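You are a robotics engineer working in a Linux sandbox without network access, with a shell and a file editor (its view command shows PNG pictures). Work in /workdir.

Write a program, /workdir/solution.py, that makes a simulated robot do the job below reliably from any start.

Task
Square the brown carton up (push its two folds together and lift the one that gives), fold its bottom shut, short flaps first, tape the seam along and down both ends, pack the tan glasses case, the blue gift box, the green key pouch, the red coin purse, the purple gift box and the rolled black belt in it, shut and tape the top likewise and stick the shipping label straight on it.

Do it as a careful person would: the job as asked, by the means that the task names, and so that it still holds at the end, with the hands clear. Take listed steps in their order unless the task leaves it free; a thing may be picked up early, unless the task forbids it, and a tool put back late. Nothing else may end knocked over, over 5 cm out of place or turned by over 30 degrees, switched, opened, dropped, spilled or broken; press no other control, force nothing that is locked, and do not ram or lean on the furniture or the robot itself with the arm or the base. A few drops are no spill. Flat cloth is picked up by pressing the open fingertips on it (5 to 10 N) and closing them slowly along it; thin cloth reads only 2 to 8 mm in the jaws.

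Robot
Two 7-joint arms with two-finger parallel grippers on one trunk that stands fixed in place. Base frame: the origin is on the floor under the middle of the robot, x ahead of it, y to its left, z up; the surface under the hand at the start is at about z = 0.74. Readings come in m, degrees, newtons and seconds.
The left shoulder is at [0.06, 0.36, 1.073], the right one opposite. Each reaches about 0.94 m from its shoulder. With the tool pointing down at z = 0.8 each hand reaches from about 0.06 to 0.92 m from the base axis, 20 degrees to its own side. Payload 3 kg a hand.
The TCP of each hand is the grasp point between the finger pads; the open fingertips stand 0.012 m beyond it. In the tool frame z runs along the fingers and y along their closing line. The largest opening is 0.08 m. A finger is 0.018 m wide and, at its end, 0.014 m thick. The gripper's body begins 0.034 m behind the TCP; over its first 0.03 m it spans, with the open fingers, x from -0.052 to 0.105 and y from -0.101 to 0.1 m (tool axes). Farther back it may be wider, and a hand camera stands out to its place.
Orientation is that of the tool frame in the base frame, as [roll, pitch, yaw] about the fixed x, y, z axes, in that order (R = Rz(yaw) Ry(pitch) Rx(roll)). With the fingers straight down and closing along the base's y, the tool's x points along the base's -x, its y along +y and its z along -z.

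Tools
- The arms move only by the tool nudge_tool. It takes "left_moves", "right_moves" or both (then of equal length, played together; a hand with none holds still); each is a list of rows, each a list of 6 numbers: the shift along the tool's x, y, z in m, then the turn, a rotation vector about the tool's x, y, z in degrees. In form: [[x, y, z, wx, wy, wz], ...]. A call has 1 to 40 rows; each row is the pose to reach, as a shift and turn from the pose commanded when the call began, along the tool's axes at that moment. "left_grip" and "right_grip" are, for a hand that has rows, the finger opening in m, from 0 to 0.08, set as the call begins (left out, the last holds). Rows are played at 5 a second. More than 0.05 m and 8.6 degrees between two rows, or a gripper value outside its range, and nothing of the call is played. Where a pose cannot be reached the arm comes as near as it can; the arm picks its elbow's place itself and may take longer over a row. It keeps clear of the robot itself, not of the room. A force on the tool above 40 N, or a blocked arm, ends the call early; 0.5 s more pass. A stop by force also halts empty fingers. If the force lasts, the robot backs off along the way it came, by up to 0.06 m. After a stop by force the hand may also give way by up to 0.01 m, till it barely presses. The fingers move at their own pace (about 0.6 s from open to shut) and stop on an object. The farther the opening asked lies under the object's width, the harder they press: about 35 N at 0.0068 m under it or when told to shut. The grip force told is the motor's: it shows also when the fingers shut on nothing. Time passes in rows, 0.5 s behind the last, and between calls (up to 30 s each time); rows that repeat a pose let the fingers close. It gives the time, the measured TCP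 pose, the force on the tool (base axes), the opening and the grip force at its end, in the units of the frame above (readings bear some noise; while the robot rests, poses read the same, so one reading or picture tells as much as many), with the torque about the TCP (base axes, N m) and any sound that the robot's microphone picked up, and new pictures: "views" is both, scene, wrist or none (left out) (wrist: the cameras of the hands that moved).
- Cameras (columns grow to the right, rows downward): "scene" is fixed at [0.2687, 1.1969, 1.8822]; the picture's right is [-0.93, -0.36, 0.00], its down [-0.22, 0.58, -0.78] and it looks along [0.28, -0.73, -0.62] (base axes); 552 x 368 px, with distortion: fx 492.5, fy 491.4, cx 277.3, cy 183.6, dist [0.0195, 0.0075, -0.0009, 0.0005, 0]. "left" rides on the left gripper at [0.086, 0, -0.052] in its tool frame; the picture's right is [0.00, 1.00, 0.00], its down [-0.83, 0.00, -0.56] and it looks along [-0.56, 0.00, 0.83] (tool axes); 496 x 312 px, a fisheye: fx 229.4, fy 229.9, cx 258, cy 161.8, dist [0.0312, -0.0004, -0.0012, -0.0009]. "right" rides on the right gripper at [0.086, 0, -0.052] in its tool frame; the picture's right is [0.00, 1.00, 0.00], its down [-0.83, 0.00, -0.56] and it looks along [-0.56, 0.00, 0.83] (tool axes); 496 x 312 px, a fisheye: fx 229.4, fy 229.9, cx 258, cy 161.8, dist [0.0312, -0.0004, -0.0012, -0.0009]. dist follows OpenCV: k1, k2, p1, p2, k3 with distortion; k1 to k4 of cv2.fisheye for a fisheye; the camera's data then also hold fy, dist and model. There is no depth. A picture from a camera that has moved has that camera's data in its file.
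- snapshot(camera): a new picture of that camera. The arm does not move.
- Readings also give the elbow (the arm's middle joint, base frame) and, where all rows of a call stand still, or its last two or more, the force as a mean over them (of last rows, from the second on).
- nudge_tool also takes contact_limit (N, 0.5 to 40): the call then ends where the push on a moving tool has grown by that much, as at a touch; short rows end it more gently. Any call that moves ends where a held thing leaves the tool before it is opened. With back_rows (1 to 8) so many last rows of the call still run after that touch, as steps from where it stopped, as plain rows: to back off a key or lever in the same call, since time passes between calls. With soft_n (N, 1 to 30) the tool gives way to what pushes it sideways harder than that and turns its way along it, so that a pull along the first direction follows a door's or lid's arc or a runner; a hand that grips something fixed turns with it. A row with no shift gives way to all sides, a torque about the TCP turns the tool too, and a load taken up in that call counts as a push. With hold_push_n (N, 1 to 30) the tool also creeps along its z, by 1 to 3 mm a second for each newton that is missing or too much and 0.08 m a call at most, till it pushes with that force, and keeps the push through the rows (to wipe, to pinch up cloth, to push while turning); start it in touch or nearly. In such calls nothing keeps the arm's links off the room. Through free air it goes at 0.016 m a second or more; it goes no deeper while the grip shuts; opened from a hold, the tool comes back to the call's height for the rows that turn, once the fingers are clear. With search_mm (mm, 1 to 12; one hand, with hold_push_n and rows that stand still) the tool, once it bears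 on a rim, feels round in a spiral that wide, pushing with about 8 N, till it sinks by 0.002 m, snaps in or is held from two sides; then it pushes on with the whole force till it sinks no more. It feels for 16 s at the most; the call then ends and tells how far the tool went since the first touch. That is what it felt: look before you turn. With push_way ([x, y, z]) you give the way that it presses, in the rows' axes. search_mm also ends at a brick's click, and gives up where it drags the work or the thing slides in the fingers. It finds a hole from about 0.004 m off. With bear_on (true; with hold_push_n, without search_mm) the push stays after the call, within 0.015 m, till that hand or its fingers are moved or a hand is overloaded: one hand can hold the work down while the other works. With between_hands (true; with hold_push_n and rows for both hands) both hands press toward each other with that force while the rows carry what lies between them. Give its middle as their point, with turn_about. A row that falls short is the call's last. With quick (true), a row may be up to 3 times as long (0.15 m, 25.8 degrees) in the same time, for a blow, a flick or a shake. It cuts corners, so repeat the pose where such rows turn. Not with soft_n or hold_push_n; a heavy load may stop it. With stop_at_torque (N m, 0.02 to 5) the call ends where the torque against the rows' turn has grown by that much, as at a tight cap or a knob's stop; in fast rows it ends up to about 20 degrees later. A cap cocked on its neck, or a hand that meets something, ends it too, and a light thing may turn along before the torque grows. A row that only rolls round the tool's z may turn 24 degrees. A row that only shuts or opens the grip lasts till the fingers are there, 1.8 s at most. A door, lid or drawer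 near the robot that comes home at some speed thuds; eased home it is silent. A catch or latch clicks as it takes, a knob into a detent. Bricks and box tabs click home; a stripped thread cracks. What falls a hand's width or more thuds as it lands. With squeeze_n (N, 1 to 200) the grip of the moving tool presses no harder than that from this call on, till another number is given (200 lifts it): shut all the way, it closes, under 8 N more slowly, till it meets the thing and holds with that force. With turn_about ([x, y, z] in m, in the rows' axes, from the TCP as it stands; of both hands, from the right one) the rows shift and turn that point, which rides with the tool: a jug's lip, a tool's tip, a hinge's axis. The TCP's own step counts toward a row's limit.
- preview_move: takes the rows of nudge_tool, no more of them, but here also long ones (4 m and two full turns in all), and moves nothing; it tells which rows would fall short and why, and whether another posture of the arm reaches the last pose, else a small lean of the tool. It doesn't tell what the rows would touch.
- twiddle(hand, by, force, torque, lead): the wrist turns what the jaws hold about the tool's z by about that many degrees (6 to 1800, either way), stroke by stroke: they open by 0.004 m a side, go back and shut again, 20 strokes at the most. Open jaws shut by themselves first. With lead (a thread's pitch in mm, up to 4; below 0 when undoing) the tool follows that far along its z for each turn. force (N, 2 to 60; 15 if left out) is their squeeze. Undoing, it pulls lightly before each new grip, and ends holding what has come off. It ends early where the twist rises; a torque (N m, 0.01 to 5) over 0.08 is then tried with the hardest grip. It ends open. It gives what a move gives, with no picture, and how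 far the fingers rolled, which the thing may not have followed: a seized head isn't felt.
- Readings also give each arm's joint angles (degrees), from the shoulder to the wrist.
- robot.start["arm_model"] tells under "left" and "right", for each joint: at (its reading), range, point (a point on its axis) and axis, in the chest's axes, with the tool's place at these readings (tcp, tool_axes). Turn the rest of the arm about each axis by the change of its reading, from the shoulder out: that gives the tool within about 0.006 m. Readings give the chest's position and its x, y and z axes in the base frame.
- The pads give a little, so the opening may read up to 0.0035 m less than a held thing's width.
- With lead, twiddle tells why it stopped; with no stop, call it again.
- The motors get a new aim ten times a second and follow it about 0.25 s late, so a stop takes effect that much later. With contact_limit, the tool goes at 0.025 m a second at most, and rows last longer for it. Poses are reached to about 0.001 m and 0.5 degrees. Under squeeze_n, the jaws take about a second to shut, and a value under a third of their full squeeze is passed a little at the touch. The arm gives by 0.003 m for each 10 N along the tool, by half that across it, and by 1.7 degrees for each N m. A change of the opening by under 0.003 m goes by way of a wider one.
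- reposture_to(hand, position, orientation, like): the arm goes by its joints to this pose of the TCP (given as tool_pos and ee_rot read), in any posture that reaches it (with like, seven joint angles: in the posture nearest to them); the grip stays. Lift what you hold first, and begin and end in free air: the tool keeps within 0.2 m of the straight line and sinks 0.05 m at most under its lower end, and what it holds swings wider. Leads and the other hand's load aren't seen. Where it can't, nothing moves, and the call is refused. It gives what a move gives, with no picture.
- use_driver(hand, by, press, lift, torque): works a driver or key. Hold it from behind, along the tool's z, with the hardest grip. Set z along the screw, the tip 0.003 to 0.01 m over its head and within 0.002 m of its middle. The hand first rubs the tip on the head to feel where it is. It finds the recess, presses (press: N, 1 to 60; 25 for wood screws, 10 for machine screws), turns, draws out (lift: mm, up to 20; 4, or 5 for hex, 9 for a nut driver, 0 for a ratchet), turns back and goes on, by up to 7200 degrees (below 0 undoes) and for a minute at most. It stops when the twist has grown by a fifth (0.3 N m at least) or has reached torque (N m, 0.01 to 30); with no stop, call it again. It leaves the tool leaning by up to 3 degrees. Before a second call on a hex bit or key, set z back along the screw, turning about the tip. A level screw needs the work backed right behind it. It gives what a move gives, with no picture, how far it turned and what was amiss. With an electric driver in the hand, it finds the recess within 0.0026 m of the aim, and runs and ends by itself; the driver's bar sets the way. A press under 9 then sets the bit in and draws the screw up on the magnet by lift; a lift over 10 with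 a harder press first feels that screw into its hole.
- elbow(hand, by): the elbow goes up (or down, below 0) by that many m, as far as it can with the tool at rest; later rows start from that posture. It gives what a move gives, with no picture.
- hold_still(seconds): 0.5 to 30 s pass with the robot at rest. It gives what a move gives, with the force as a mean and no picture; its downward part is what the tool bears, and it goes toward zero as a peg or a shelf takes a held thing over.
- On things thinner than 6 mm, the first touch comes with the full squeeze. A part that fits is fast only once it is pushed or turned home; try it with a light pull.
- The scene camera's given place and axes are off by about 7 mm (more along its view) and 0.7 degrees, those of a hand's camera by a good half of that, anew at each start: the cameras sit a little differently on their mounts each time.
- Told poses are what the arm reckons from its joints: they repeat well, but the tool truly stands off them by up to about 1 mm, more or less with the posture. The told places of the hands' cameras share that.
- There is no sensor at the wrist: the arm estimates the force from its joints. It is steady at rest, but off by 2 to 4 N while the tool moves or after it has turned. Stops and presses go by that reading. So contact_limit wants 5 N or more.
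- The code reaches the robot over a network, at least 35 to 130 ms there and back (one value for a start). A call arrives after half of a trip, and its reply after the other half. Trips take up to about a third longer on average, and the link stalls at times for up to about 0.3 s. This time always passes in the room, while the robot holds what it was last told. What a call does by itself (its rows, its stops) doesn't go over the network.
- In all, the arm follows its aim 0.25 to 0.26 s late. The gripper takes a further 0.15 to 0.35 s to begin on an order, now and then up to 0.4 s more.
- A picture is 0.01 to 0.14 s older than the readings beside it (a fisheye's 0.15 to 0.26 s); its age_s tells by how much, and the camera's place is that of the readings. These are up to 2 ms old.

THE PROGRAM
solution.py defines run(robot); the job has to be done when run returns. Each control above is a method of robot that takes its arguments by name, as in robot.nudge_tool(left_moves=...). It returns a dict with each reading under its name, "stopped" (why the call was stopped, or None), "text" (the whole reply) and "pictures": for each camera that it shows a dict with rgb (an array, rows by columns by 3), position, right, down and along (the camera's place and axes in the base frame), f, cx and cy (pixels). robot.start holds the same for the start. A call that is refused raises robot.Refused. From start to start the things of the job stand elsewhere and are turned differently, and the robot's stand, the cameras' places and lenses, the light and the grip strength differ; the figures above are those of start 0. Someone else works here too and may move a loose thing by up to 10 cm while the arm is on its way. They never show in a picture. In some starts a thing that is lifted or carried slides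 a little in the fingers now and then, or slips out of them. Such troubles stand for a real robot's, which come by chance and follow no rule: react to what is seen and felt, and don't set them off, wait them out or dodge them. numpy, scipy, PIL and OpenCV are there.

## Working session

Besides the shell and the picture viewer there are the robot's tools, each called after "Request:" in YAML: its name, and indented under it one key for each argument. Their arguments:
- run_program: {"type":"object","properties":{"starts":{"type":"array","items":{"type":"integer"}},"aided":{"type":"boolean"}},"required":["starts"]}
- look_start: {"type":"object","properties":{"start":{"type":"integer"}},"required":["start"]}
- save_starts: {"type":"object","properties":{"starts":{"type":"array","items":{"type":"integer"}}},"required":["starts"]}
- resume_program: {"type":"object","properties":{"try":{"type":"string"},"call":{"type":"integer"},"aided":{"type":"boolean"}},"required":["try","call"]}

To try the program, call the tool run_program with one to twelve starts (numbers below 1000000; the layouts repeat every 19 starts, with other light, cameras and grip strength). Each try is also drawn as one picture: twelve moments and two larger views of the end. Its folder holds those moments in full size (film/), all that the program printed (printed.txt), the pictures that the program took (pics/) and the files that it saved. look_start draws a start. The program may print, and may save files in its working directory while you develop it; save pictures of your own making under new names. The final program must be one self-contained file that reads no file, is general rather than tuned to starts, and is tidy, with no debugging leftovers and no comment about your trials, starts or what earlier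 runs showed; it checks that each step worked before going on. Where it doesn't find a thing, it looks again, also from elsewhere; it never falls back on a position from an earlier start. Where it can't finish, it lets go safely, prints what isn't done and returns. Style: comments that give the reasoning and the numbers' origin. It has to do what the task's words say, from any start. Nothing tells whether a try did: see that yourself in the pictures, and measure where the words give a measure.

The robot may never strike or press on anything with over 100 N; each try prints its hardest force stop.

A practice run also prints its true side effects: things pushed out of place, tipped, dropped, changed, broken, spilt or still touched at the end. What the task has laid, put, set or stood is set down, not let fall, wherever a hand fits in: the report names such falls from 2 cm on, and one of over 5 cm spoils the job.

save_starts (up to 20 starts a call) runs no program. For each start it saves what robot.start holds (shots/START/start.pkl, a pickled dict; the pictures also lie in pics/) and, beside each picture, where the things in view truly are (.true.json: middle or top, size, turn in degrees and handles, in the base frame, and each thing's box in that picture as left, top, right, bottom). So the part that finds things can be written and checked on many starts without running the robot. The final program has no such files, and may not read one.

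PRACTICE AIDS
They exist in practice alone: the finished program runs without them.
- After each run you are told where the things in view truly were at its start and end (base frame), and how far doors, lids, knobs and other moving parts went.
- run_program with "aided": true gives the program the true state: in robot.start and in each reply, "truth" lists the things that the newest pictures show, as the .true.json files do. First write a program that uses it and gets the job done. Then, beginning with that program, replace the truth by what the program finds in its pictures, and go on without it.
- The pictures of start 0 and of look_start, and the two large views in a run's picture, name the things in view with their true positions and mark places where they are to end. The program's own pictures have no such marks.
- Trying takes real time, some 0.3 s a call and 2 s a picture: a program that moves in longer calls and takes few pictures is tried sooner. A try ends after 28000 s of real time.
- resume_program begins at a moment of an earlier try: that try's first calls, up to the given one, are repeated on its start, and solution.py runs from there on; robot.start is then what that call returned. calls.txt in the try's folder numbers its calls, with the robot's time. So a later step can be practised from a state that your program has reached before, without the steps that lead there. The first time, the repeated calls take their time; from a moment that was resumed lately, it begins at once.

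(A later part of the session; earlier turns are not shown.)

```bash
cd /workdir && cat src/a_geometry.py src/b_things.py src/c_vision.py
```

```text
"""Erect a flat carton, tape its bottom, pack six things, tape its top and label it.

Lengths are in m, angles in degrees, forces in N; a pose is a 4 x 4 matrix in the base frame.
Every place comes from the hand cameras: models of known size are fitted to the outlines in
the pictures, and each thing is looked at again just before it is touched.
"""
from functools import partial
from itertools import islice, product
from typing import NamedTuple

import cv2
import numpy as np
from scipy.ndimage import binary_fill_holes
from scipy.optimize import least_squares
from scipy.spatial import ConvexHull
from scipy.spatial.transform import Rotation

# ---------------------------------------------------------------------------- geometry

X, Y, Z = np.eye(3)
DOWN = np.diag([-1.0, 1.0, -1.0])       # fingers down, closing along y, camera toward the robot
HANDS = ("left", "right")
SIDE = {"left": 1, "right": -1}
OTHER = {"left": "right", "right": "left"}
TABLE = 0.74
TIP = 0.012                             # the fingertips stand this far beyond the TCP
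FINGER_HALF_WIDTH = 0.009
FINGER_THICKNESS = 0.014


class Trouble(Exception):
    """A step did not work; the text says what was seen or felt."""


def rot(axis, degrees):
    return cv2.Rodrigues(axis * np.radians(degrees))[0]


def pose(position=(0, 0, 0), rotation=np.eye(3)):
    result = np.eye(4)
    result[:3, :3], result[:3, 3] = rotation, position
    return result


def shift(x=0.0, y=0.0, z=0.0):
    return pose((x, y, z))


def level(x, y, yaw, z=TABLE):
    """The pose of something that stands level."""
    c, s = np.cos(np.radians(yaw)), np.sin(np.radians(yaw))
    return np.array([[c, -s, 0, x], [s, c, 0, y], [0, 0, 1, z], [0, 0, 0, 1]])


def at(place, rotation, point=(0, 0, TIP)):
    """The tool pose that brings a point of the tool to a place."""
    return pose(np.asarray(place, float) - rotation @ np.asarray(point, float), rotation)


def apply(frame, points):
    return np.asarray(points, float) @ frame[:3, :3].T + frame[:3, 3]


def inverse(frame):
    return pose(-frame[:3, :3].T @ frame[:3, 3], frame[:3, :3].T)


def turn_vector(rotation):
    return cv2.Rodrigues(np.ascontiguousarray(rotation))[0].ravel()


def between(a, b, share):
    turn = cv2.Rodrigues(turn_vector(a[:3, :3].T @ b[:3, :3]) * share)[0]
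    return pose(a[:3, 3] * (1 - share) + b[:3, 3] * share, a[:3, :3] @ turn)


def apart(a, b):
    """Distance and angle between two poses."""
    return (np.linalg.norm(a[:3, 3] - b[:3, 3]),
            np.degrees(np.linalg.norm(turn_vector(a[:3, :3].T @ b[:3, :3]))))


def steps_needed(a, b, step, turn):
    distance, angle = apart(a, b)
    return max(1, int(np.ceil(max(distance / step, angle / turn) - 1e-6)))


def wrap(degrees, period=360):
    return (degrees + period / 2) % period - period / 2


def sweep(start, end, step):
    """Evenly spaced values from start to end, both included, at most step apart."""
    return np.linspace(start, end, int(np.ceil(abs(end - start) / step)) + 1)


def sin(degrees):
    return np.sin(np.radians(degrees))


def cos(degrees):
    return np.cos(np.radians(degrees))


# ---------------------------------------------------------------------------- the things
# All sizes in this section are measured on the things themselves.

def rectangle(x0, x1, y0, y1):
    return np.array([[x0, y0], [x1, y0], [x1, y1], [x0, y1]], float)


def rounded(length, width, radius, x=0.0, y=0.0):
    """A rectangle with round corners; a disc if both sides are twice the radius."""
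    angles = np.arange(9, 360, 18)
    ring = np.column_stack([cos(angles), sin(angles)])
    return radius * ring + np.sign(ring) * [length / 2 - radius, width / 2 - radius] + [x, y]


def disc(x, y, radius):
    return rounded(2 * radius, 2 * radius, radius, x, y)


def prism(outline, z0, z1):
    """A convex part, as its lower and upper ring of corners."""
    return np.array([np.column_stack([outline, np.full(len(outline), z)]) for z in (z0, z1)])


class Shape:
    """Convex parts that share their colours, with sample points along their edges.

    heights are those at which the whole ground plan lies within the thing.
    """

    def __init__(self, colours, heights, parts, spacing=0.005):
        self.colours, self.heights, self.parts = colours, heights, parts
        points, tangents = [], []
        for low, high in parts:
            for starts, ends in ((low, np.roll(low, 1, 0)), (high, np.roll(high, 1, 0)), (low, high)):
                for start, end in zip(starts, ends):
                    length = np.linalg.norm(end - start)
                    count = int(length / spacing + 0.7)
                    points += [start + (end - start) * (i + 0.5) / count for i in range(count)]
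                    tangents += [(end - start) / length] * count
        self.points, self.tangents = np.array(points), np.array(tangents)


class Item:
    """A thing to pack. Its frame lies on the table under its middle, x along its length."""

    def __init__(self, colours, length, width, height, padded=False):
        self.length, self.width, self.height = length, width, height
        self.round, self.padded = length == width, padded
        self.grip_height = 0.8 * height     # so high that the fingertips stay off the floor in a tilt
        if padded:                          # its rounded cover looks 2 mm larger all round than it grips
            part = prism(rounded(length + 0.004, width + 0.004, 0.013), 0.004, height - 0.004)
        elif self.round:
            part = prism(disc(0, 0, width / 2), 0, height)
        elif length == height:              # a round thing on its rim
            part = prism(disc(0, height / 2, height / 2), -width / 2, width / 2)[..., [0, 2, 1]]
        else:
            part = prism(rectangle(-length / 2, length / 2, -width / 2, width / 2), 0, height)
        self.shape = Shape(colours, (0.25 * height, 0.75 * height), [part], 0.004)


CASE, PURSE, BELT = "tan glasses case", "red coin purse", "rolled black belt"
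BLUE, GREEN, PURPLE = "blue gift box", "green key pouch", "purple gift box"
CARTON, GUN, LABEL = "carton", "tape gun", "shipping label"
ITEMS = {
    GREEN: Item(["green"], 0.084, 0.040, 0.022, padded=True),
    PURSE: Item(["red"], 0.074, 0.050, 0.024, padded=True),
    CASE: Item(["tan", "tape", "card"], 0.134, 0.049, 0.032, padded=True),
    PURPLE: Item(["purple"], 0.070, 0.045, 0.028),
    BLUE: Item(["blue"], 0.095, 0.058, 0.022),
    BELT: Item(["dark", "beige"], 0.056, 0.056, 0.030),
}
# What has slipped from the fingers may land on a narrow face; until it is laid flat it counts as another item.
ATTITUDES = {name: [name, f"{name} on its side", f"{name} on end"] for name in ITEMS}
ITEMS.update({attitude: Item(item.shape.colours, along, item.height, up, item.padded)
              for name, item in ITEMS.items()
              for attitude, along, up in zip(ATTITUDES[name][1:], (item.length, item.width), (item.width, item.length))})

# The gun lies on its side. It is gripped as near its heavy roll as the fingers fit; its frame is on
# the table under that place, x toward the roller. It is known by its red handle and hub.
GUN_GRIP_HEIGHT = 0.029
GUN_HANDLE_WIDTH = 0.022
GUN_SHAPE = Shape(["red"], [0.042], [prism(rectangle(-0.120, 0.008, -0.011, 0.011), 0.015, 0.043),
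                                     prism(disc(0.071, 0.026, 0.038), 0.053, 0.055)])

# The label's frame is on the table under its middle, x from its free end into the feeder.
LABEL_LENGTH, LABEL_WIDTH, FEEDER_HEIGHT = 0.114, 0.076, 0.075
LABEL_OUTLINE = rectangle(-LABEL_LENGTH / 2, LABEL_LENGTH / 2, -LABEL_WIDTH / 2, LABEL_WIDTH / 2)
LABEL_SHAPE = Shape(["white"], [FEEDER_HEIGHT], [prism(LABEL_OUTLINE, FEEDER_HEIGHT - 0.0002, FEEDER_HEIGHT)])

# The carton: inner length and width, board, flaps, and the flaps' creases from the walls' middle.
LENGTH, WIDTH, BOARD, FLAP = 0.240, 0.170, 0.004, 0.085
SHORT_CREASE, LONG_CREASE = 0.047, 0.051
END, FLANK = LENGTH / 2 + BOARD, WIDTH / 2 + BOARD      # outer faces of the short and long walls
FLAP_END = LONG_CREASE + FLAP
FOLD = (LENGTH + WIDTH) / 2                             # the flat carton's folds from its middle
CARD = ["card", "tan", "tape", "beige"]                 # card looks richer in shadow, paler at a slant

# The flat carton's frame: x along its folds, away from the robot. The right fold is the higher.
FLAT_SHAPE = Shape(["card"], [0.007], [prism(rectangle(-FLAP_END, FLAP_END, -FOLD, 0.032), 0.010, 0.014),
                                       prism(rectangle(-0.132, 0.132, -FOLD, FOLD), 0.005, 0.008),
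                                       prism(rectangle(-FLAP_END, FLAP_END, -0.032, FOLD), 0.0, 0.004)], 0.008)


def tube_shape(angle):
    """The opened carton lying on a long wall, its short walls at this angle to the table."""
    rise = WIDTH * np.array([-cos(angle), sin(angle)]) + [0, BOARD]
    left, right = np.array([END, BOARD / 2]), np.array([-END, BOARD / 2])
    section = np.array([right, left, left + rise, right + rise])
    return Shape(CARD, (0.01, WIDTH), [np.roll(prism(section, -0.134, 0.134), 1, axis=2)], 0.008)


def box_shape(middle, short=None, long=None):
    """The standing carton, x along its seam, with the middle of its walls at this height.

    short and long are the angles of the upper flaps (0 upright, 90 shut); None leaves them out.
    """
    parts = [prism(rectangle(-x, x, -y, y), 0.002, middle + LONG_CREASE)       # the walls leave the corners open
             for x, y in ((END, WIDTH / 2 - 0.001), (LENGTH / 2 - 0.001, FLANK))]
    for yaw, reach, half, crease, angle in ((0, END, WIDTH / 2, SHORT_CREASE, short),
                                            (90, FLANK, LENGTH / 2, LONG_CREASE, long)):
        if angle is not None:
            flap = prism(rectangle(-BOARD / 2, BOARD / 2, 0.002 - half, half - 0.002), 0, FLAP)
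            hinge = pose((reach - BOARD / 2, 0, middle + crease), rot(Y, -angle))
            parts += [apply(level(0, 0, yaw + turn, 0) @ hinge, flap) for turn in (0, 180)]
    return Shape(CARD, (0.01, middle + SHORT_CREASE), parts, 0.008)


# ---------------------------------------------------------------------------- vision

# Colours as (log red/green, log blue/green, log brightness), each less the table's own value,
# which takes out a camera's cast and exposure. They are medians over pictures of the things.
PALETTE = [
    ("table", 0.00, 0.00, 0.0), ("table", 0.03, 0.00, -0.6), ("wall", -0.35, -0.17, -0.1),
    ("card", 0.54, -0.31, 0.1), ("card", 0.57, -0.33, -0.7), ("beige", 0.44, -0.17, -0.3),
    ("tan", 0.70, -0.48, 0.0), ("tape", 0.71, -0.65, -0.2),
    ("red", 1.15, -0.09, -0.3), ("red", 0.90, -0.07, -0.5),
    ("blue", 0.03, 0.42, -0.5), ("blue", 0.15, 0.27, -0.2),
    ("green", -0.02, -0.24, -0.4), ("green", 0.00, -0.18, -0.9),
    ("purple", 0.60, 0.45, -0.4), ("purple", 0.55, 0.25, 0.0),
    ("dark", 0.38, -0.03, -0.6), ("dark", 0.30, 0.06, -1.1),
    ("grey", 0.33, 0.01, 0.1), ("white", 0.33, 0.02, 0.6),
]
COLOUR_NAMES = np.array([entry[0] for entry in PALETTE])
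COLOUR_VALUES = np.array([entry[1:] for entry in PALETTE], np.float32)
COLOUR_WEIGHTS = np.float32([1, 1, 0.25])   # shadows change brightness four times as much as hue
MAP_STEP = 0.004
MAP_X = np.arange(0.36, 1.10, MAP_STEP)     # the part of the room that the arms can reach
MAP_Y = np.arange(-0.90, 0.90, MAP_STEP)
MOUNT_SPREAD = np.array([0.004] * 3 + [np.radians(0.4)] * 3)    # as stated for a hand camera


def sample(image, pixels):
    pixels = pixels.astype(np.float32)
    return cv2.remap(image, pixels[..., 0], pixels[..., 1], cv2.INTER_LINEAR)


def cast(points, eye, z):
    """Where the rays from the eye through these points meet the level z."""
    return eye[:2] + (points[:, :2] - eye[:2]) * ((eye[2] - z) / (eye[2] - points[:, 2:]))


class View:
    """A picture of a hand camera, its pixels sorted by colour."""

    def __init__(self, picture, hand, tool, opening, mounts):
        self.picture, self.hand, self.mounts = picture, hand, mounts
        self.told = pose(picture["position"],
                         np.column_stack([picture[axis] for axis in ("right", "down", "along")]))
        self.rgb = cv2.GaussianBlur(np.float32(picture["rgb"]), (0, 0), 0.8)
        self.open = self.beside_fingers(tool, opening)
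        log = np.log(self.rgb + 8)
        tones = np.dstack([log[..., 0] - log[..., 1], log[..., 2] - log[..., 1], log.mean(2)])
        tones -= self.table_tone(tones)
        misfit = [(((tones - value) * COLOUR_WEIGHTS) ** 2).sum(2) for value in COLOUR_VALUES]
        self.colour = np.argmin(misfit, 0)

    def beside_fingers(self, tool, opening):
        """1 where the picture shows the room: inside the lens's circle and off the fingers."""
        clear = np.uint8(self.rgb.max(2) > 7)
        for side, (z0, z1, inner, outer) in product((1, -1), ((-0.012, 0.014, -0.003, 0.017),
                                                              (-0.045, -0.012, 0.002, 0.029))):
            finger = prism(rectangle(-0.011, 0.011, side * (opening / 2 + inner),
                                     side * (opening / 2 + outer)), z0, z1)
            corners = self.project(apply(tool, finger.reshape(-1, 3)))
            cv2.fillConvexPoly(clear, cv2.convexHull(np.int32(corners)), 0)
        return np.float32(clear)

    def table_tone(self, tones):
        """The table is the blue-green surface in front of the robot; the walls are a purer green."""
        grid = np.stack(np.meshgrid(np.arange(0.55, 1.0, 0.01), np.arange(-0.7, 0.7, 0.01), [TABLE]), -1)
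        pixels = self.project(grid[:, :, 0])
        seen = sample(tones, pixels)[sample(self.open, pixels) > 0.99]
        teal = seen[(seen[:, 0] < -0.17) & (seen[:, 0] > -0.5) & (abs(seen[:, 1] + 0.04) < 0.13)]
        return np.median(teal, 0) if len(teal) > 20 else np.float32([-0.33, -0.05, 4.77])

    def camera(self):
        error = self.mounts[self.hand]
        return self.told @ pose(error[:3], cv2.Rodrigues(error[3:])[0])

    def project(self, points):
        """Pixels of base-frame points, by OpenCV's fisheye model."""
        local = apply(inverse(self.camera()), points)
        radius = np.hypot(local[..., 0], local[..., 1]) + 1e-12
        angle = np.minimum(np.arctan2(radius, local[..., 2]), 1.5)
        bent = angle * np.polyval(list(self.picture["dist"])[::-1] + [1], angle ** 2) / radius
        p = self.picture
        return local[..., :2] * bent[..., None] * [p["f"], p["fy"]] + [p["cx"], p["cy"]]

    def trust(self, points):
        """How much this view counts for these points: the steeper it looks at them, the less is hidden."""
        ray = points - self.camera()[:3, 3]
        return (ray[..., 2] / np.linalg.norm(ray, axis=-1)) ** 6

    def mask(self, colours):
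        return np.float32(np.isin(COLOUR_NAMES, colours)[self.colour])

    def share(self, colours, points):
        """The share of the visible ones among these points that show one of the colours."""
        pixels = self.project(points)[None]
        visible = sample(self.open, pixels)
        return float((sample(self.mask(colours), pixels) * visible).sum() / max(visible.sum(), 1))

    def outline(self, shape, place):
        """The shape's sample points that lie on its outline, their pixels and outward normals."""
        eye = self.camera()[:3, 3]
        world = apply(place, shape.points)
        flat = cast(world, eye, TABLE)
        along = cast(apply(place, shape.points + 0.001 * shape.tangents), eye, TABLE) - flat
        across = along[:, ::-1] * [1, -1] / (np.linalg.norm(along, axis=1, keepdims=True) + 1e-12)
        hulls = [ConvexHull(cast(apply(place, part.reshape(-1, 3)), eye, TABLE), qhull_options="QJ").equations
                 for part in shape.parts]

        def outside(offset):
            probe = flat + offset * across
            return np.all([(probe @ h[:, :2].T + h[:, 2]).max(1) > 0 for h in hulls], 0)

        way = 1.0 * (outside(0.0004) & outside(0.01)) - (outside(-0.0004) & outside(-0.01))
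        keep = way != 0
        pixels, ahead, beyond = (
            self.project(np.column_stack([spot, np.full(len(spot), TABLE)])[keep])
            for spot in (flat, flat + along, flat + 0.001 * way[:, None] * across))
        normals = (ahead - pixels)[:, ::-1] * [1, -1]
        normals *= (np.sign((normals * (beyond - pixels)).sum(1))
                    / (np.linalg.norm(normals, axis=1) + 1e-12))[:, None]
        return shape.points[keep], pixels, normals

    def edges(self, shape, place, reach):
        """Look up to reach pixels across the outline for the step out of the shape's colours.

        Gives the points that found one, its pixels, the normals, and how many points were in view.
        """
        points, pixels, normals = self.outline(shape, place)
        reach = round(reach * max(1, 0.25 / apart(self.told, place)[0]))       # at least 1 mm for each pixel asked
        offsets = np.arange(-reach - 3, reach + 3.1, 0.5)
        lines = pixels[:, None] + offsets[:, None] * normals[:, None]
        rgb, own, clear = (sample(image, lines) for image in (self.rgb, self.mask(shape.colours), self.open))

        def moved(values, by):
            return values[:, 6 + by:len(offsets) - 6 + by]

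        # The colours 2 to 3 pixels to either side say which step is meant; its steepest place
        # says where it is, whatever the blur.
        gate = (np.maximum(moved(own, -4), moved(own, -6)) * (1 - np.maximum(moved(own, 4), moved(own, 6)))
                * moved(clear, -6) * moved(clear, 6))
        before, slope, after = (np.linalg.norm(moved(rgb, k + 1) - moved(rgb, k - 1), axis=2) for k in (-1, 0, 1))
        centre = offsets[6:-6]
        score = (gate > 0.5) * (slope >= before) * (slope >= after) * slope / (1 + (centre / reach) ** 2)
        rows, best = np.arange(len(points)), score.argmax(1)
        a, b, c = before[rows, best], slope[rows, best], after[rows, best]
        offset = centre[best] + 0.25 * (a - c) / np.minimum(a - 2 * b + c, -1e-6)
        found = score[rows, best] > 2
        in_view = int((clear[:, len(offsets) // 2] > 0.99).sum())
        return points[found], (pixels + offset[:, None] * normals)[found], normals[found], in_view


def colour_map(views, colours, heights=(0,)):
    """A map of the table: how much each cell shows these colours at all these heights, and whether it is seen.

    With the heights of a thing's foot and top, just its ground plan is left of its outline.
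    """
    grid = np.stack(np.meshgrid(np.add(heights, TABLE), MAP_X, MAP_Y, indexing="ij"), -1)[..., [1, 2, 0]]
    total, weights = 0, 0
    for view in views:
        mask = view.mask(colours)
        if "table" not in colours:      # print, studs and what is seen through the open carton belong to the thing
            mask = np.float32(binary_fill_holes(mask))
        layers = [view.project(layer) for layer in grid]
        own, seen = (np.min([sample(image, pixels) for pixels in layers], 0) for image in (mask, view.open))
        weight = seen * view.trust(grid[0])
        total, weights = total + weight * own, weights + weight
    return np.float32(total / (weights + 1e-9)), np.float32(weights > 1e-4)


def search(views, shape, yaws, allowed, on_table=False):
    """Slide the shape's ground plan over the colour map. Gives (score, pose) for each yaw, the best first.

    The inside should have the shape's colours, and a 12 mm band around it should not; with
    on_table the band should show the table. The score is 1 at most.
    """
    own, seen = colour_map(views, shape.colours, shape.heights)
    foreign = own + 0.4 * (seen - colour_map(views, ["table"], shape.heights[-1:])[0]) if on_table else own

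    def mean(image, kernel):
        total, count = (cv2.filter2D(i, -1, kernel, borderType=cv2.BORDER_CONSTANT) for i in (image, seen))
        return total / np.maximum(count, 0.7 * kernel.sum())

    found = []
    for yaw in yaws:
        corners = [apply(level(0, 0, yaw), part.reshape(-1, 3))[:, 1::-1] / MAP_STEP
                   for part in shape.parts if part[..., 2].min() < 0.08]       # flaps are no part of the ground plan
        half = int(max(abs(c).max() for c in corners)) + 6
        inside = np.zeros((2 * half + 1,) * 2, np.float32)
        for c in corners:
            cv2.fillConvexPoly(inside, cv2.convexHull(np.int32(np.round(c + half))), 1)
        band = cv2.dilate(inside, np.ones((9, 9))) - cv2.dilate(inside, np.ones((3, 3)))
        score = np.where(allowed, mean(own, inside) - mean(foreign, band), -9)
        i, j = np.unravel_index(score.argmax(), score.shape)
        found.append((float(score[i, j]), level(MAP_X[i], MAP_Y[j], yaw)))
    return sorted(found, key=lambda option: -option[0])


def fit(views, things, reaches=(8, 4, 2), calibrate=False):
    """Move each (shape, pose) on its level until its outline lies on the edges in the views.

    With calibrate, the errors of the cameras' mounts are fitted too; views with differently turned
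    hands tell them apart from the things' places. Gives the poses, and for each the share of its
    visible outline that found an edge.
    """
    shapes, places = zip(*things)
    mounts = views[0].mounts
    for reach in reaches:
        matches = [(view, k, *view.edges(shape, places[k], reach))
                   for view in views for k, shape in enumerate(shapes)]

        def moved(values):
            if calibrate:
                mounts.update(zip(HANDS, values[-12:].reshape(2, 6) * MOUNT_SPREAD))
            return [place @ level(*values[3 * k:3 * k + 3] * [0.001, 0.001, 1], 0)
                    for k, place in enumerate(places)]

        def misses(values):
            now = moved(values)
            pixels = [((view.project(apply(now[k], points)) - found) * normals).sum(1)
                      for view, k, points, found, normals, _ in matches]
            return np.concatenate(pixels + [0.05 * values[:3 * len(places)], 2 * values[3 * len(places):]])

        start = np.zeros(3 * len(places))
        if calibrate:
            start = np.concatenate([start] + [mounts[hand] / MOUNT_SPREAD for hand in HANDS])
        places = moved(least_squares(misses, start, loss="soft_l1", f_scale=reach / 5, max_nfev=25).x)
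    counts = np.zeros((len(places), 2))
    for view, k, points, _, _, in_view in matches:
        counts[k] += view.trust(places[k][:3, 3]) * np.array([len(points), in_view])
    return places, counts[:, 0] / np.maximum(counts[:, 1], 0.5)
```

```bash
cd /workdir && cat src/d_arms.py src/e_motions.py
```

```text
# ---------------------------------------------------------------------------- the arms

# The arm as robot.start["arm_model"] gives it, with all joints at zero. The elbow's lower limit
# is raised to 30 degrees, since the arm is fully stretched at 27.
JOINT_LIMITS = np.array([[-164, 164], [-99, 99], [-164, 164], [30, 174],
                         [-164, 164], [-33, 179], [-209, 119]], float)
LINKS = np.array([[0, 0, 0], [0, 0, 0], [0, 0, 0], [0.0825, 0, 0.316],
                  [-0.0825, 0, 0.384], [0, 0, 0], [-0.088, 0, 0]])
WRIST_TO_TCP = 0.207
ARM_RADIUS = 0.058
SHOULDER = {hand: np.array([0.06, 0.36 * SIDE[hand], 1.073]) for hand in HANDS}
# Each hand rests ahead of its shoulder, above the tallest the carton ever stands (0.272 m).
PARK = {hand: pose((0.56, 0.38 * SIDE[hand], 1.08), DOWN) for hand in HANDS}
PARK_JOINTS = np.array([0, -8, 0, 127, 0, 62, 0], float)


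def forward(hand, joints):
    """The tool's pose, and the place and axis of each joint."""
    place, rotation, places, axes = SHOULDER[hand], np.eye(3), [], []
    for index, angle in enumerate(np.radians(joints)):
        place = place + rotation @ LINKS[index]
        axis = Y if index % 2 else -SIDE[hand] * Z
        places.append(place)
        axes.append(rotation @ axis)
        rotation = rotation @ cv2.Rodrigues(axis * angle)[0]
    return pose(place + WRIST_TO_TCP * rotation[:, 2], rotation), np.array(places), np.array(axes)


def follow(hand, joints, path):
    """The joints along a path, by least joint motion as the robot does it; None if out of reach."""
    postures = []
    for goal in subdivide([forward(hand, joints)[0]] + list(path), 0.04, 8):
        for _ in range(15):
            tool, places, axes = forward(hand, joints)
            miss = np.r_[goal[:3, 3] - tool[:3, 3], 0.3 * turn_vector(goal[:3, :3] @ tool[:3, :3].T)]
            if abs(miss).max() < 3e-4:
                break
            jacobian = np.vstack([np.cross(axes, tool[:3, 3] - places).T, 0.3 * axes.T])
            change = jacobian.T @ np.linalg.solve(jacobian @ jacobian.T + 1e-4 * np.eye(6), miss)
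            joints = np.clip(joints + np.degrees(change), JOINT_LIMITS[:, 0] + 3, JOINT_LIMITS[:, 1] - 3)
        else:
            return None
        postures.append(joints)
    return postures


def subdivide(path, step, turn):
    """The poses after the first one, with more put in so that none is farther than step and turn."""
    poses = []
    for a, b in zip(path, path[1:]):
        count = steps_needed(a, b, step, turn)
        poses += [between(a, b, (i + 1) / count) for i in range(count)]
    return poses


def lean_and_twist(hand, tool, last_joint):
    """A tool's rotation as a twist about the vertical from DOWN, followed by a lean.

    Of the twists that differ by full turns, it is the one that suits this angle of the last joint.
    """
    axis = np.cross(-Z, tool[:3, 2])
    lean = axis / (np.linalg.norm(axis) + 1e-12) * np.arccos(np.clip(-tool[2, 2], -1, 1))
    upright = cv2.Rodrigues(-lean)[0] @ tool[:3, :3] @ DOWN
    ahead = tool[:3, 3] - SHOULDER[hand]
    expected = np.degrees(np.arctan2(ahead[1], ahead[0])) + SIDE[hand] * last_joint
    return lean, expected + wrap(np.degrees(np.arctan2(upright[1, 0], upright[0, 0])) - expected)


def swing(hand, joints, start, goal, count=8):
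    """A straight way to the goal on which the wrist turns round the side that its range allows."""
    lean0, twist0 = lean_and_twist(hand, start, joints[6])
    lean1, twist1 = lean_and_twist(hand, goal, JOINT_LIMITS[6].mean())
    return [pose(start[:3, 3] * (1 - s) + goal[:3, 3] * s,
                 cv2.Rodrigues(lean0 * (1 - s) + lean1 * s)[0] @ rot(Z, twist0 * (1 - s) + twist1 * s) @ DOWN)
            for s in np.linspace(0, 1, count + 1)[1:]]


def from_park(hand, path):
    """The joints along a path that is begun from the resting pose; None if out of reach."""
    arrival = follow(hand, PARK_JOINTS, swing(hand, PARK_JOINTS, PARK[hand], path[0]))
    return arrival and follow(hand, arrival[-1], path)


def hand_points(opening):
    """Points on the gripper's surface in the tool frame, measured in pictures of the other hand."""
    half = opening / 2
    fingers = [(x, side * y, z) for side in (1, -1) for x in (-FINGER_HALF_WIDTH, 0, FINGER_HALF_WIDTH)
               for y, z in ((half, TIP), (half + FINGER_THICKNESS, TIP), (half, -0.004),
                            (half + FINGER_THICKNESS, -0.004), (half + 0.025, -0.020))]
    body = product((-0.02, 0.02), np.linspace(-0.1, 0.1, 13), (-0.034, -0.1))
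    housing = product((-0.053,), (-0.025, 0, 0.025), (-0.045, -0.08))
    camera = [(x, y, z) for y in (-0.016, 0.016) for x, z in ((0.06, -0.05), (0.105, -0.047), (0.115, -0.064))]
    wrist = [(x, y, -0.13) for x, y in disc(0, 0, 0.044)[::2]]
    return np.array([*fingers, *body, *housing, *camera, *wrist])


def arm_points(hand, joints):
    """Points on the axis of the wrist and the near half of the forearm."""
    _, places, _ = forward(hand, joints)
    return np.array([places[6]] + [places[5] + s * (places[3] - places[5]) for s in (0, 0.2, 0.4)])


class Slipped(Trouble):
    """What a hand held has left its fingers."""


class Arms:
    """Moves the hands to poses in the base frame, and keeps the newest readings."""

    def __init__(self, robot):
        self.robot, self.reply = robot, robot.start
        self.aim = {hand: self.tool(hand) for hand in HANDS}
        self.sounds = ""
        self.trail = []         # the rows since the hands were last in free air, with the fingers' openings

    def tool(self, hand):
        turn = Rotation.from_euler("xyz", self.reply[f"{hand}_ee_rot"], degrees=True)
        return pose(self.reply[f"{hand}_tool_pos"], turn.as_matrix())

    def joints(self, hand):
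        return np.array(self.reply[f"{hand}_joint angles"], float)

    def force(self, hand):
        return np.array(self.reply.get(f"{hand}_mean force", self.reply[f"{hand}_wrist_force"]), float)

    def opening(self, hand):
        return self.reply[f"{hand}_grip_width"]

    def hears(self, sound):
        """Whether this sound was heard since the last time of asking."""
        sounds, self.sounds = self.sounds, ""
        return sound in sounds

    def move(self, paths, step=0.04, turn=7, grip=None, rest=0, **options):
        """Take each hand through its poses, the hands in step; rest is a count of still rows at the end.

        Gives True if a contact_limit ended the move. Any other stop raises Trouble.
        """
        paths = {hand: [self.aim[hand]] + (path if isinstance(path, list) else [path])
                 for hand, path in paths.items()}
        rows = []
        for index in range(max(map(len, paths.values())) - 1):
            legs = {hand: (path + [path[-1]] * (index + 1))[index:index + 2] for hand, path in paths.items()}
            count = max(steps_needed(a, b, step, turn) for a, b in legs.values())
            rows += [{hand: between(a, b, (i + 1) / count) for hand, (a, b) in legs.items()} for i in range(count)]
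        rows += rows[-1:] * rest
        if grip is not None:
            options.update({f"{hand}_grip": float(grip) for hand in paths})
        return any(self.play(rows[first:first + 40], options) for first in range(0, len(rows), 40))

    def play(self, rows, options):
        """One call of nudge_tool, whose rows count from the pose that was last commanded."""
        moves = {}
        for hand in rows[0]:
            steps = [inverse(self.aim[hand]) @ row[hand] for row in rows]
            moves[f"{hand}_moves"] = [np.r_[s[:3, 3], np.degrees(turn_vector(s[:3, :3]))].tolist() for s in steps]
        before = {hand: self.aim[hand] for hand in rows[0]}
        openings = {f"{hand}_grip": min(self.opening(hand), 0.08) for hand in before if f"{hand}_grip" in options}
        self.reply = self.robot.nudge_tool(**moves, **options)
        self.sounds += str(self.reply.get("heard") or "")
        stopped, short = self.reply["stopped"], "out of reach" in self.reply["text"]
        for hand in rows[0]:
            self.aim[hand] = self.tool(hand) if stopped or short else rows[-1][hand]
        came_to = np.argmin([sum(np.dot(apart(row[hand], self.aim[hand]), (1, 0.002)) for hand in row) for row in rows])
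        self.trail.append(([before] + rows[:came_to], openings))
        if stopped and "left the tool" in stopped:
            raise Slipped("the load slipped out of the fingers")
        if short:
            raise Trouble("a hand could not reach its pose")
        if stopped and "changed by as much" not in stopped:
            raise Trouble(f"a move was stopped: {stopped}")
        return bool(stopped)

    def retrace(self):
        """Go back the way the hands came, which is known to be free."""
        for rows, openings in self.trail[::-1]:
            self.play(rows[::-1], openings)
        self.trail = []

    def grip(self, hand, opening, squeeze=200):
        """Set the fingers and wait for them; gives the opening that they come to."""
        self.move({hand: self.aim[hand]}, grip=opening, squeeze_n=squeeze)
        return self.opening(hand)

    def wait(self, seconds):
        for part in np.diff(sweep(0, seconds, 30)):
            self.reply = self.robot.hold_still(seconds=float(part))

    def settle(self, hand):
        """In free air a hand is where it is aimed; this clears what a stop under load left unsure."""
        self.aim[hand], self.trail = self.tool(hand), []

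    def straighten(self, hand):
        """Bring a parked arm's elbow back to the posture that all plans begin with."""
        if abs(self.joints(hand) - PARK_JOINTS).max() > 12:
            self.reply = self.robot.reposture_to(hand=hand, position=PARK[hand][:3, 3].tolist(),
                                                 orientation=[180, 0, 180], like=PARK_JOINTS.tolist())
            self.settle(hand)


# ---------------------------------------------------------------------------- the hands' poses
# Each function gives tool poses in the frame of the thing that is worked on.

def pressing_flat(hand, depth):
    """Open fingertips on the flat carton's walls, whose top slopes from 14 to 8 mm toward the left."""
    height = 0.014 if hand == "right" else 0.011
    return at((0, SIDE[hand] * 0.11, height - depth), rot(Z, -90 * SIDE[hand]) @ DOWN)


def pushing_left_fold(angle, preload):
    """The fingers' sides against the low fold, while the short walls stand at this angle.

    They begin flush with the card's edges: a push on an outer corner would lock the carton shut.
    """
    rotation = rot(X, np.interp(angle, [10, 40], [-3.5, -10])) @ rot(Z, -90) @ DOWN
    fold = FOLD - WIDTH * (1 - cos(angle)) / 2
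    heel, tip, *housing = np.array([[FINGER_HALF_WIDTH, 0, TIP], [-FINGER_HALF_WIDTH, 0, TIP],
                                    [-0.052, 0, -0.05], [-0.052, 0, -0.1]]) @ rotation.T
    height = 0.001 - heel[2]
    # As the wall gets steep it meets the gripper's housing, which then does the pushing.
    y = max([fold - tip[1]] + [fold - (height + p[2] - BOARD) * cos(angle) / sin(angle) - p[1] for p in housing])
    return pose((0, y - preload, height), rotation)


def lifting_right_fold(angle, preload):
    """The outer fingertip on the short wall's edge, close to the high fold's crease.

    As the fold opens, its two edges form a notch that keeps the fingertip. The hand leans so that
    the inner finger clears the top wall, and rests on it in the end.
    """
    foot = pose((0, WIDTH * (1 + cos(angle)) / 2 - FOLD, BOARD), rot(X, -angle))
    return at(apply(foot, (0, preload - WIDTH, -0.0015)),
              rot(X, np.interp(angle, [60, 88], [8, 3])) @ DOWN, (0, -0.04, TIP))


def bending_walls(angle, depth):
    """Past square: the inner fingertip presses on the top wall and carries it along."""
    return at((0, 0.08 - LENGTH / 2 - WIDTH * cos(angle), 2 * BOARD + WIDTH * sin(angle) - depth),
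              rot(X, np.interp(angle, [90, 110], [2, -2])) @ DOWN, (0, 0.04, TIP))


def clamping(hand, reach, up, roll, lean=0):
    """Fingertips against a wall that is reach from the carton's middle, the hand pointing inward.

    With roll 0 the fingers close along x; lean raises the wrist, about the fingertips' upper edge.
    """
    side, edge = SIDE[hand], FINGER_HALF_WIDTH * np.sign(lean)
    inward = np.column_stack([Z, -side * X, -side * Y])
    return pose((0, 0, up), rot(Y, roll)) @ at((0, side * reach, edge), inward @ rot(Y, -lean), (edge, 0, TIP))


def on_flap(hinge, angle, radius, proud):
    """(outward, up) of a place on a flap that is folded inward by angle, proud of its mid-plane."""
    return hinge - radius * sin(angle) + proud * cos(angle), radius * cos(angle) + proud * sin(angle)


def folding_short(hand, angle):
    """The inner finger folds a short flap. The frame is at the creases' height, the seam along y.

    The gripper with its camera is as deep as the carton is wide; 27 mm ahead of the middle it
    passes between the long flaps. Up to 90 degrees the fingertip's outer edge bears, then its inner.
    """
    side = SIDE[hand]
    out, up = on_flap(END - BOARD / 2, angle, 0.055, 0.003)
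    if angle < 0:
        out, up = END + 0.001 - FLAP * sin(angle), 0.055
    out += np.interp(angle, [90, 110], [FINGER_THICKNESS, 0])
    return at((0.027, side * out, up), DOWN, (0, -side * 0.04, TIP))


def folding_long(hand, angle):
    """Both fingertips fold a long flap. The frame is at the creases' height, the seam along x."""
    side = SIDE[hand]
    out, up = on_flap(FLANK - BOARD / 2, angle, 0.055, 0.003)
    if angle < 0:
        out, up = FLANK + 0.001 - FLAP * sin(angle), 0.055
    edge = FINGER_HALF_WIDTH * np.sign(angle - 62)
    return at((0, side * out, up), rot(X, -25 * side) @ rot(Z, -90 * side) @ DOWN, (edge, 0, TIP))


def spreading_long(hand, angle):
    """From inside, the fingers' sides draw a long flap outward by this angle."""
    side = SIDE[hand]
    out, up = on_flap(FLANK - BOARD / 2, -angle, 0.065, -BOARD / 2)
    return at((0, side * out, up), rot(X, -10 * side) @ rot(Z, -90 * side) @ DOWN, (FINGER_HALF_WIDTH, 0, TIP))


def spreading_short(hand, angle):
    """Astride a short flap, the inner finger draws it outward by this angle."""
    side = SIDE[hand]
    out, up = on_flap(END - BOARD / 2, -angle, 0.065, -BOARD / 2)
    return at((0, side * out, up), DOWN, (0, -side * 0.03, TIP))


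# The left hand holds the shut long flaps: first astride the seam, then from the side, off the tape.
HOLD_ASTRIDE = at((-0.06, 0, 0), rot(Y, -15) @ DOWN)
HOLD_ASIDE = at((0.03, 0.065, -0.003), rot(X, -35) @ rot(Z, -90) @ DOWN, (FINGER_HALF_WIDTH, 0, TIP))
ROLLER = np.array([-0.170, -0.034, 0])      # the roller's axle in the frame of the hand that holds the gun
ROLLER_RADIUS = 0.0125


def taping(x, z, lean):
    """The gun's roller over the seam. With lean 0 the handle is upright; below 0 it leans to the robot."""
    return at((x, 0, z), rot(Z, 90) @ rot(X, lean) @ np.column_stack([Z, -Y, X]), ROLLER)


# Leaning by 15 degrees, and 8 mm ahead of the middle, the gripper just fits down into the carton.
PACK_LEAN, PACK_AHEAD = 15, 0.008


def grasping(item, turn, lean=PACK_LEAN, ahead=PACK_AHEAD):
    """The fingers shut across the item, ahead of its middle; with a lean above 0 the camera's side is raised."""
    return level(0, 0, turn, 0) @ pose((ahead, 0, item.grip_height), rot(Y, lean) @ DOWN)


def inside(y, height, tilt=0):
    """The hand in the carton. The frame is on its floor, the seam along y."""
    return pose((PACK_AHEAD, y, height), rot(X, tilt) @ rot(Y, PACK_LEAN) @ DOWN)


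def pinching_tab(pitch, x=-LABEL_LENGTH / 6, z=0.0):
    """Pads above and below the label's free third, which is bent up by pitch about the line (x, z)."""
    return at((x, 0, z), rot(Y, pitch - 90) @ rot(Z, -90) @ DOWN, (0, 0, 0.03))
```

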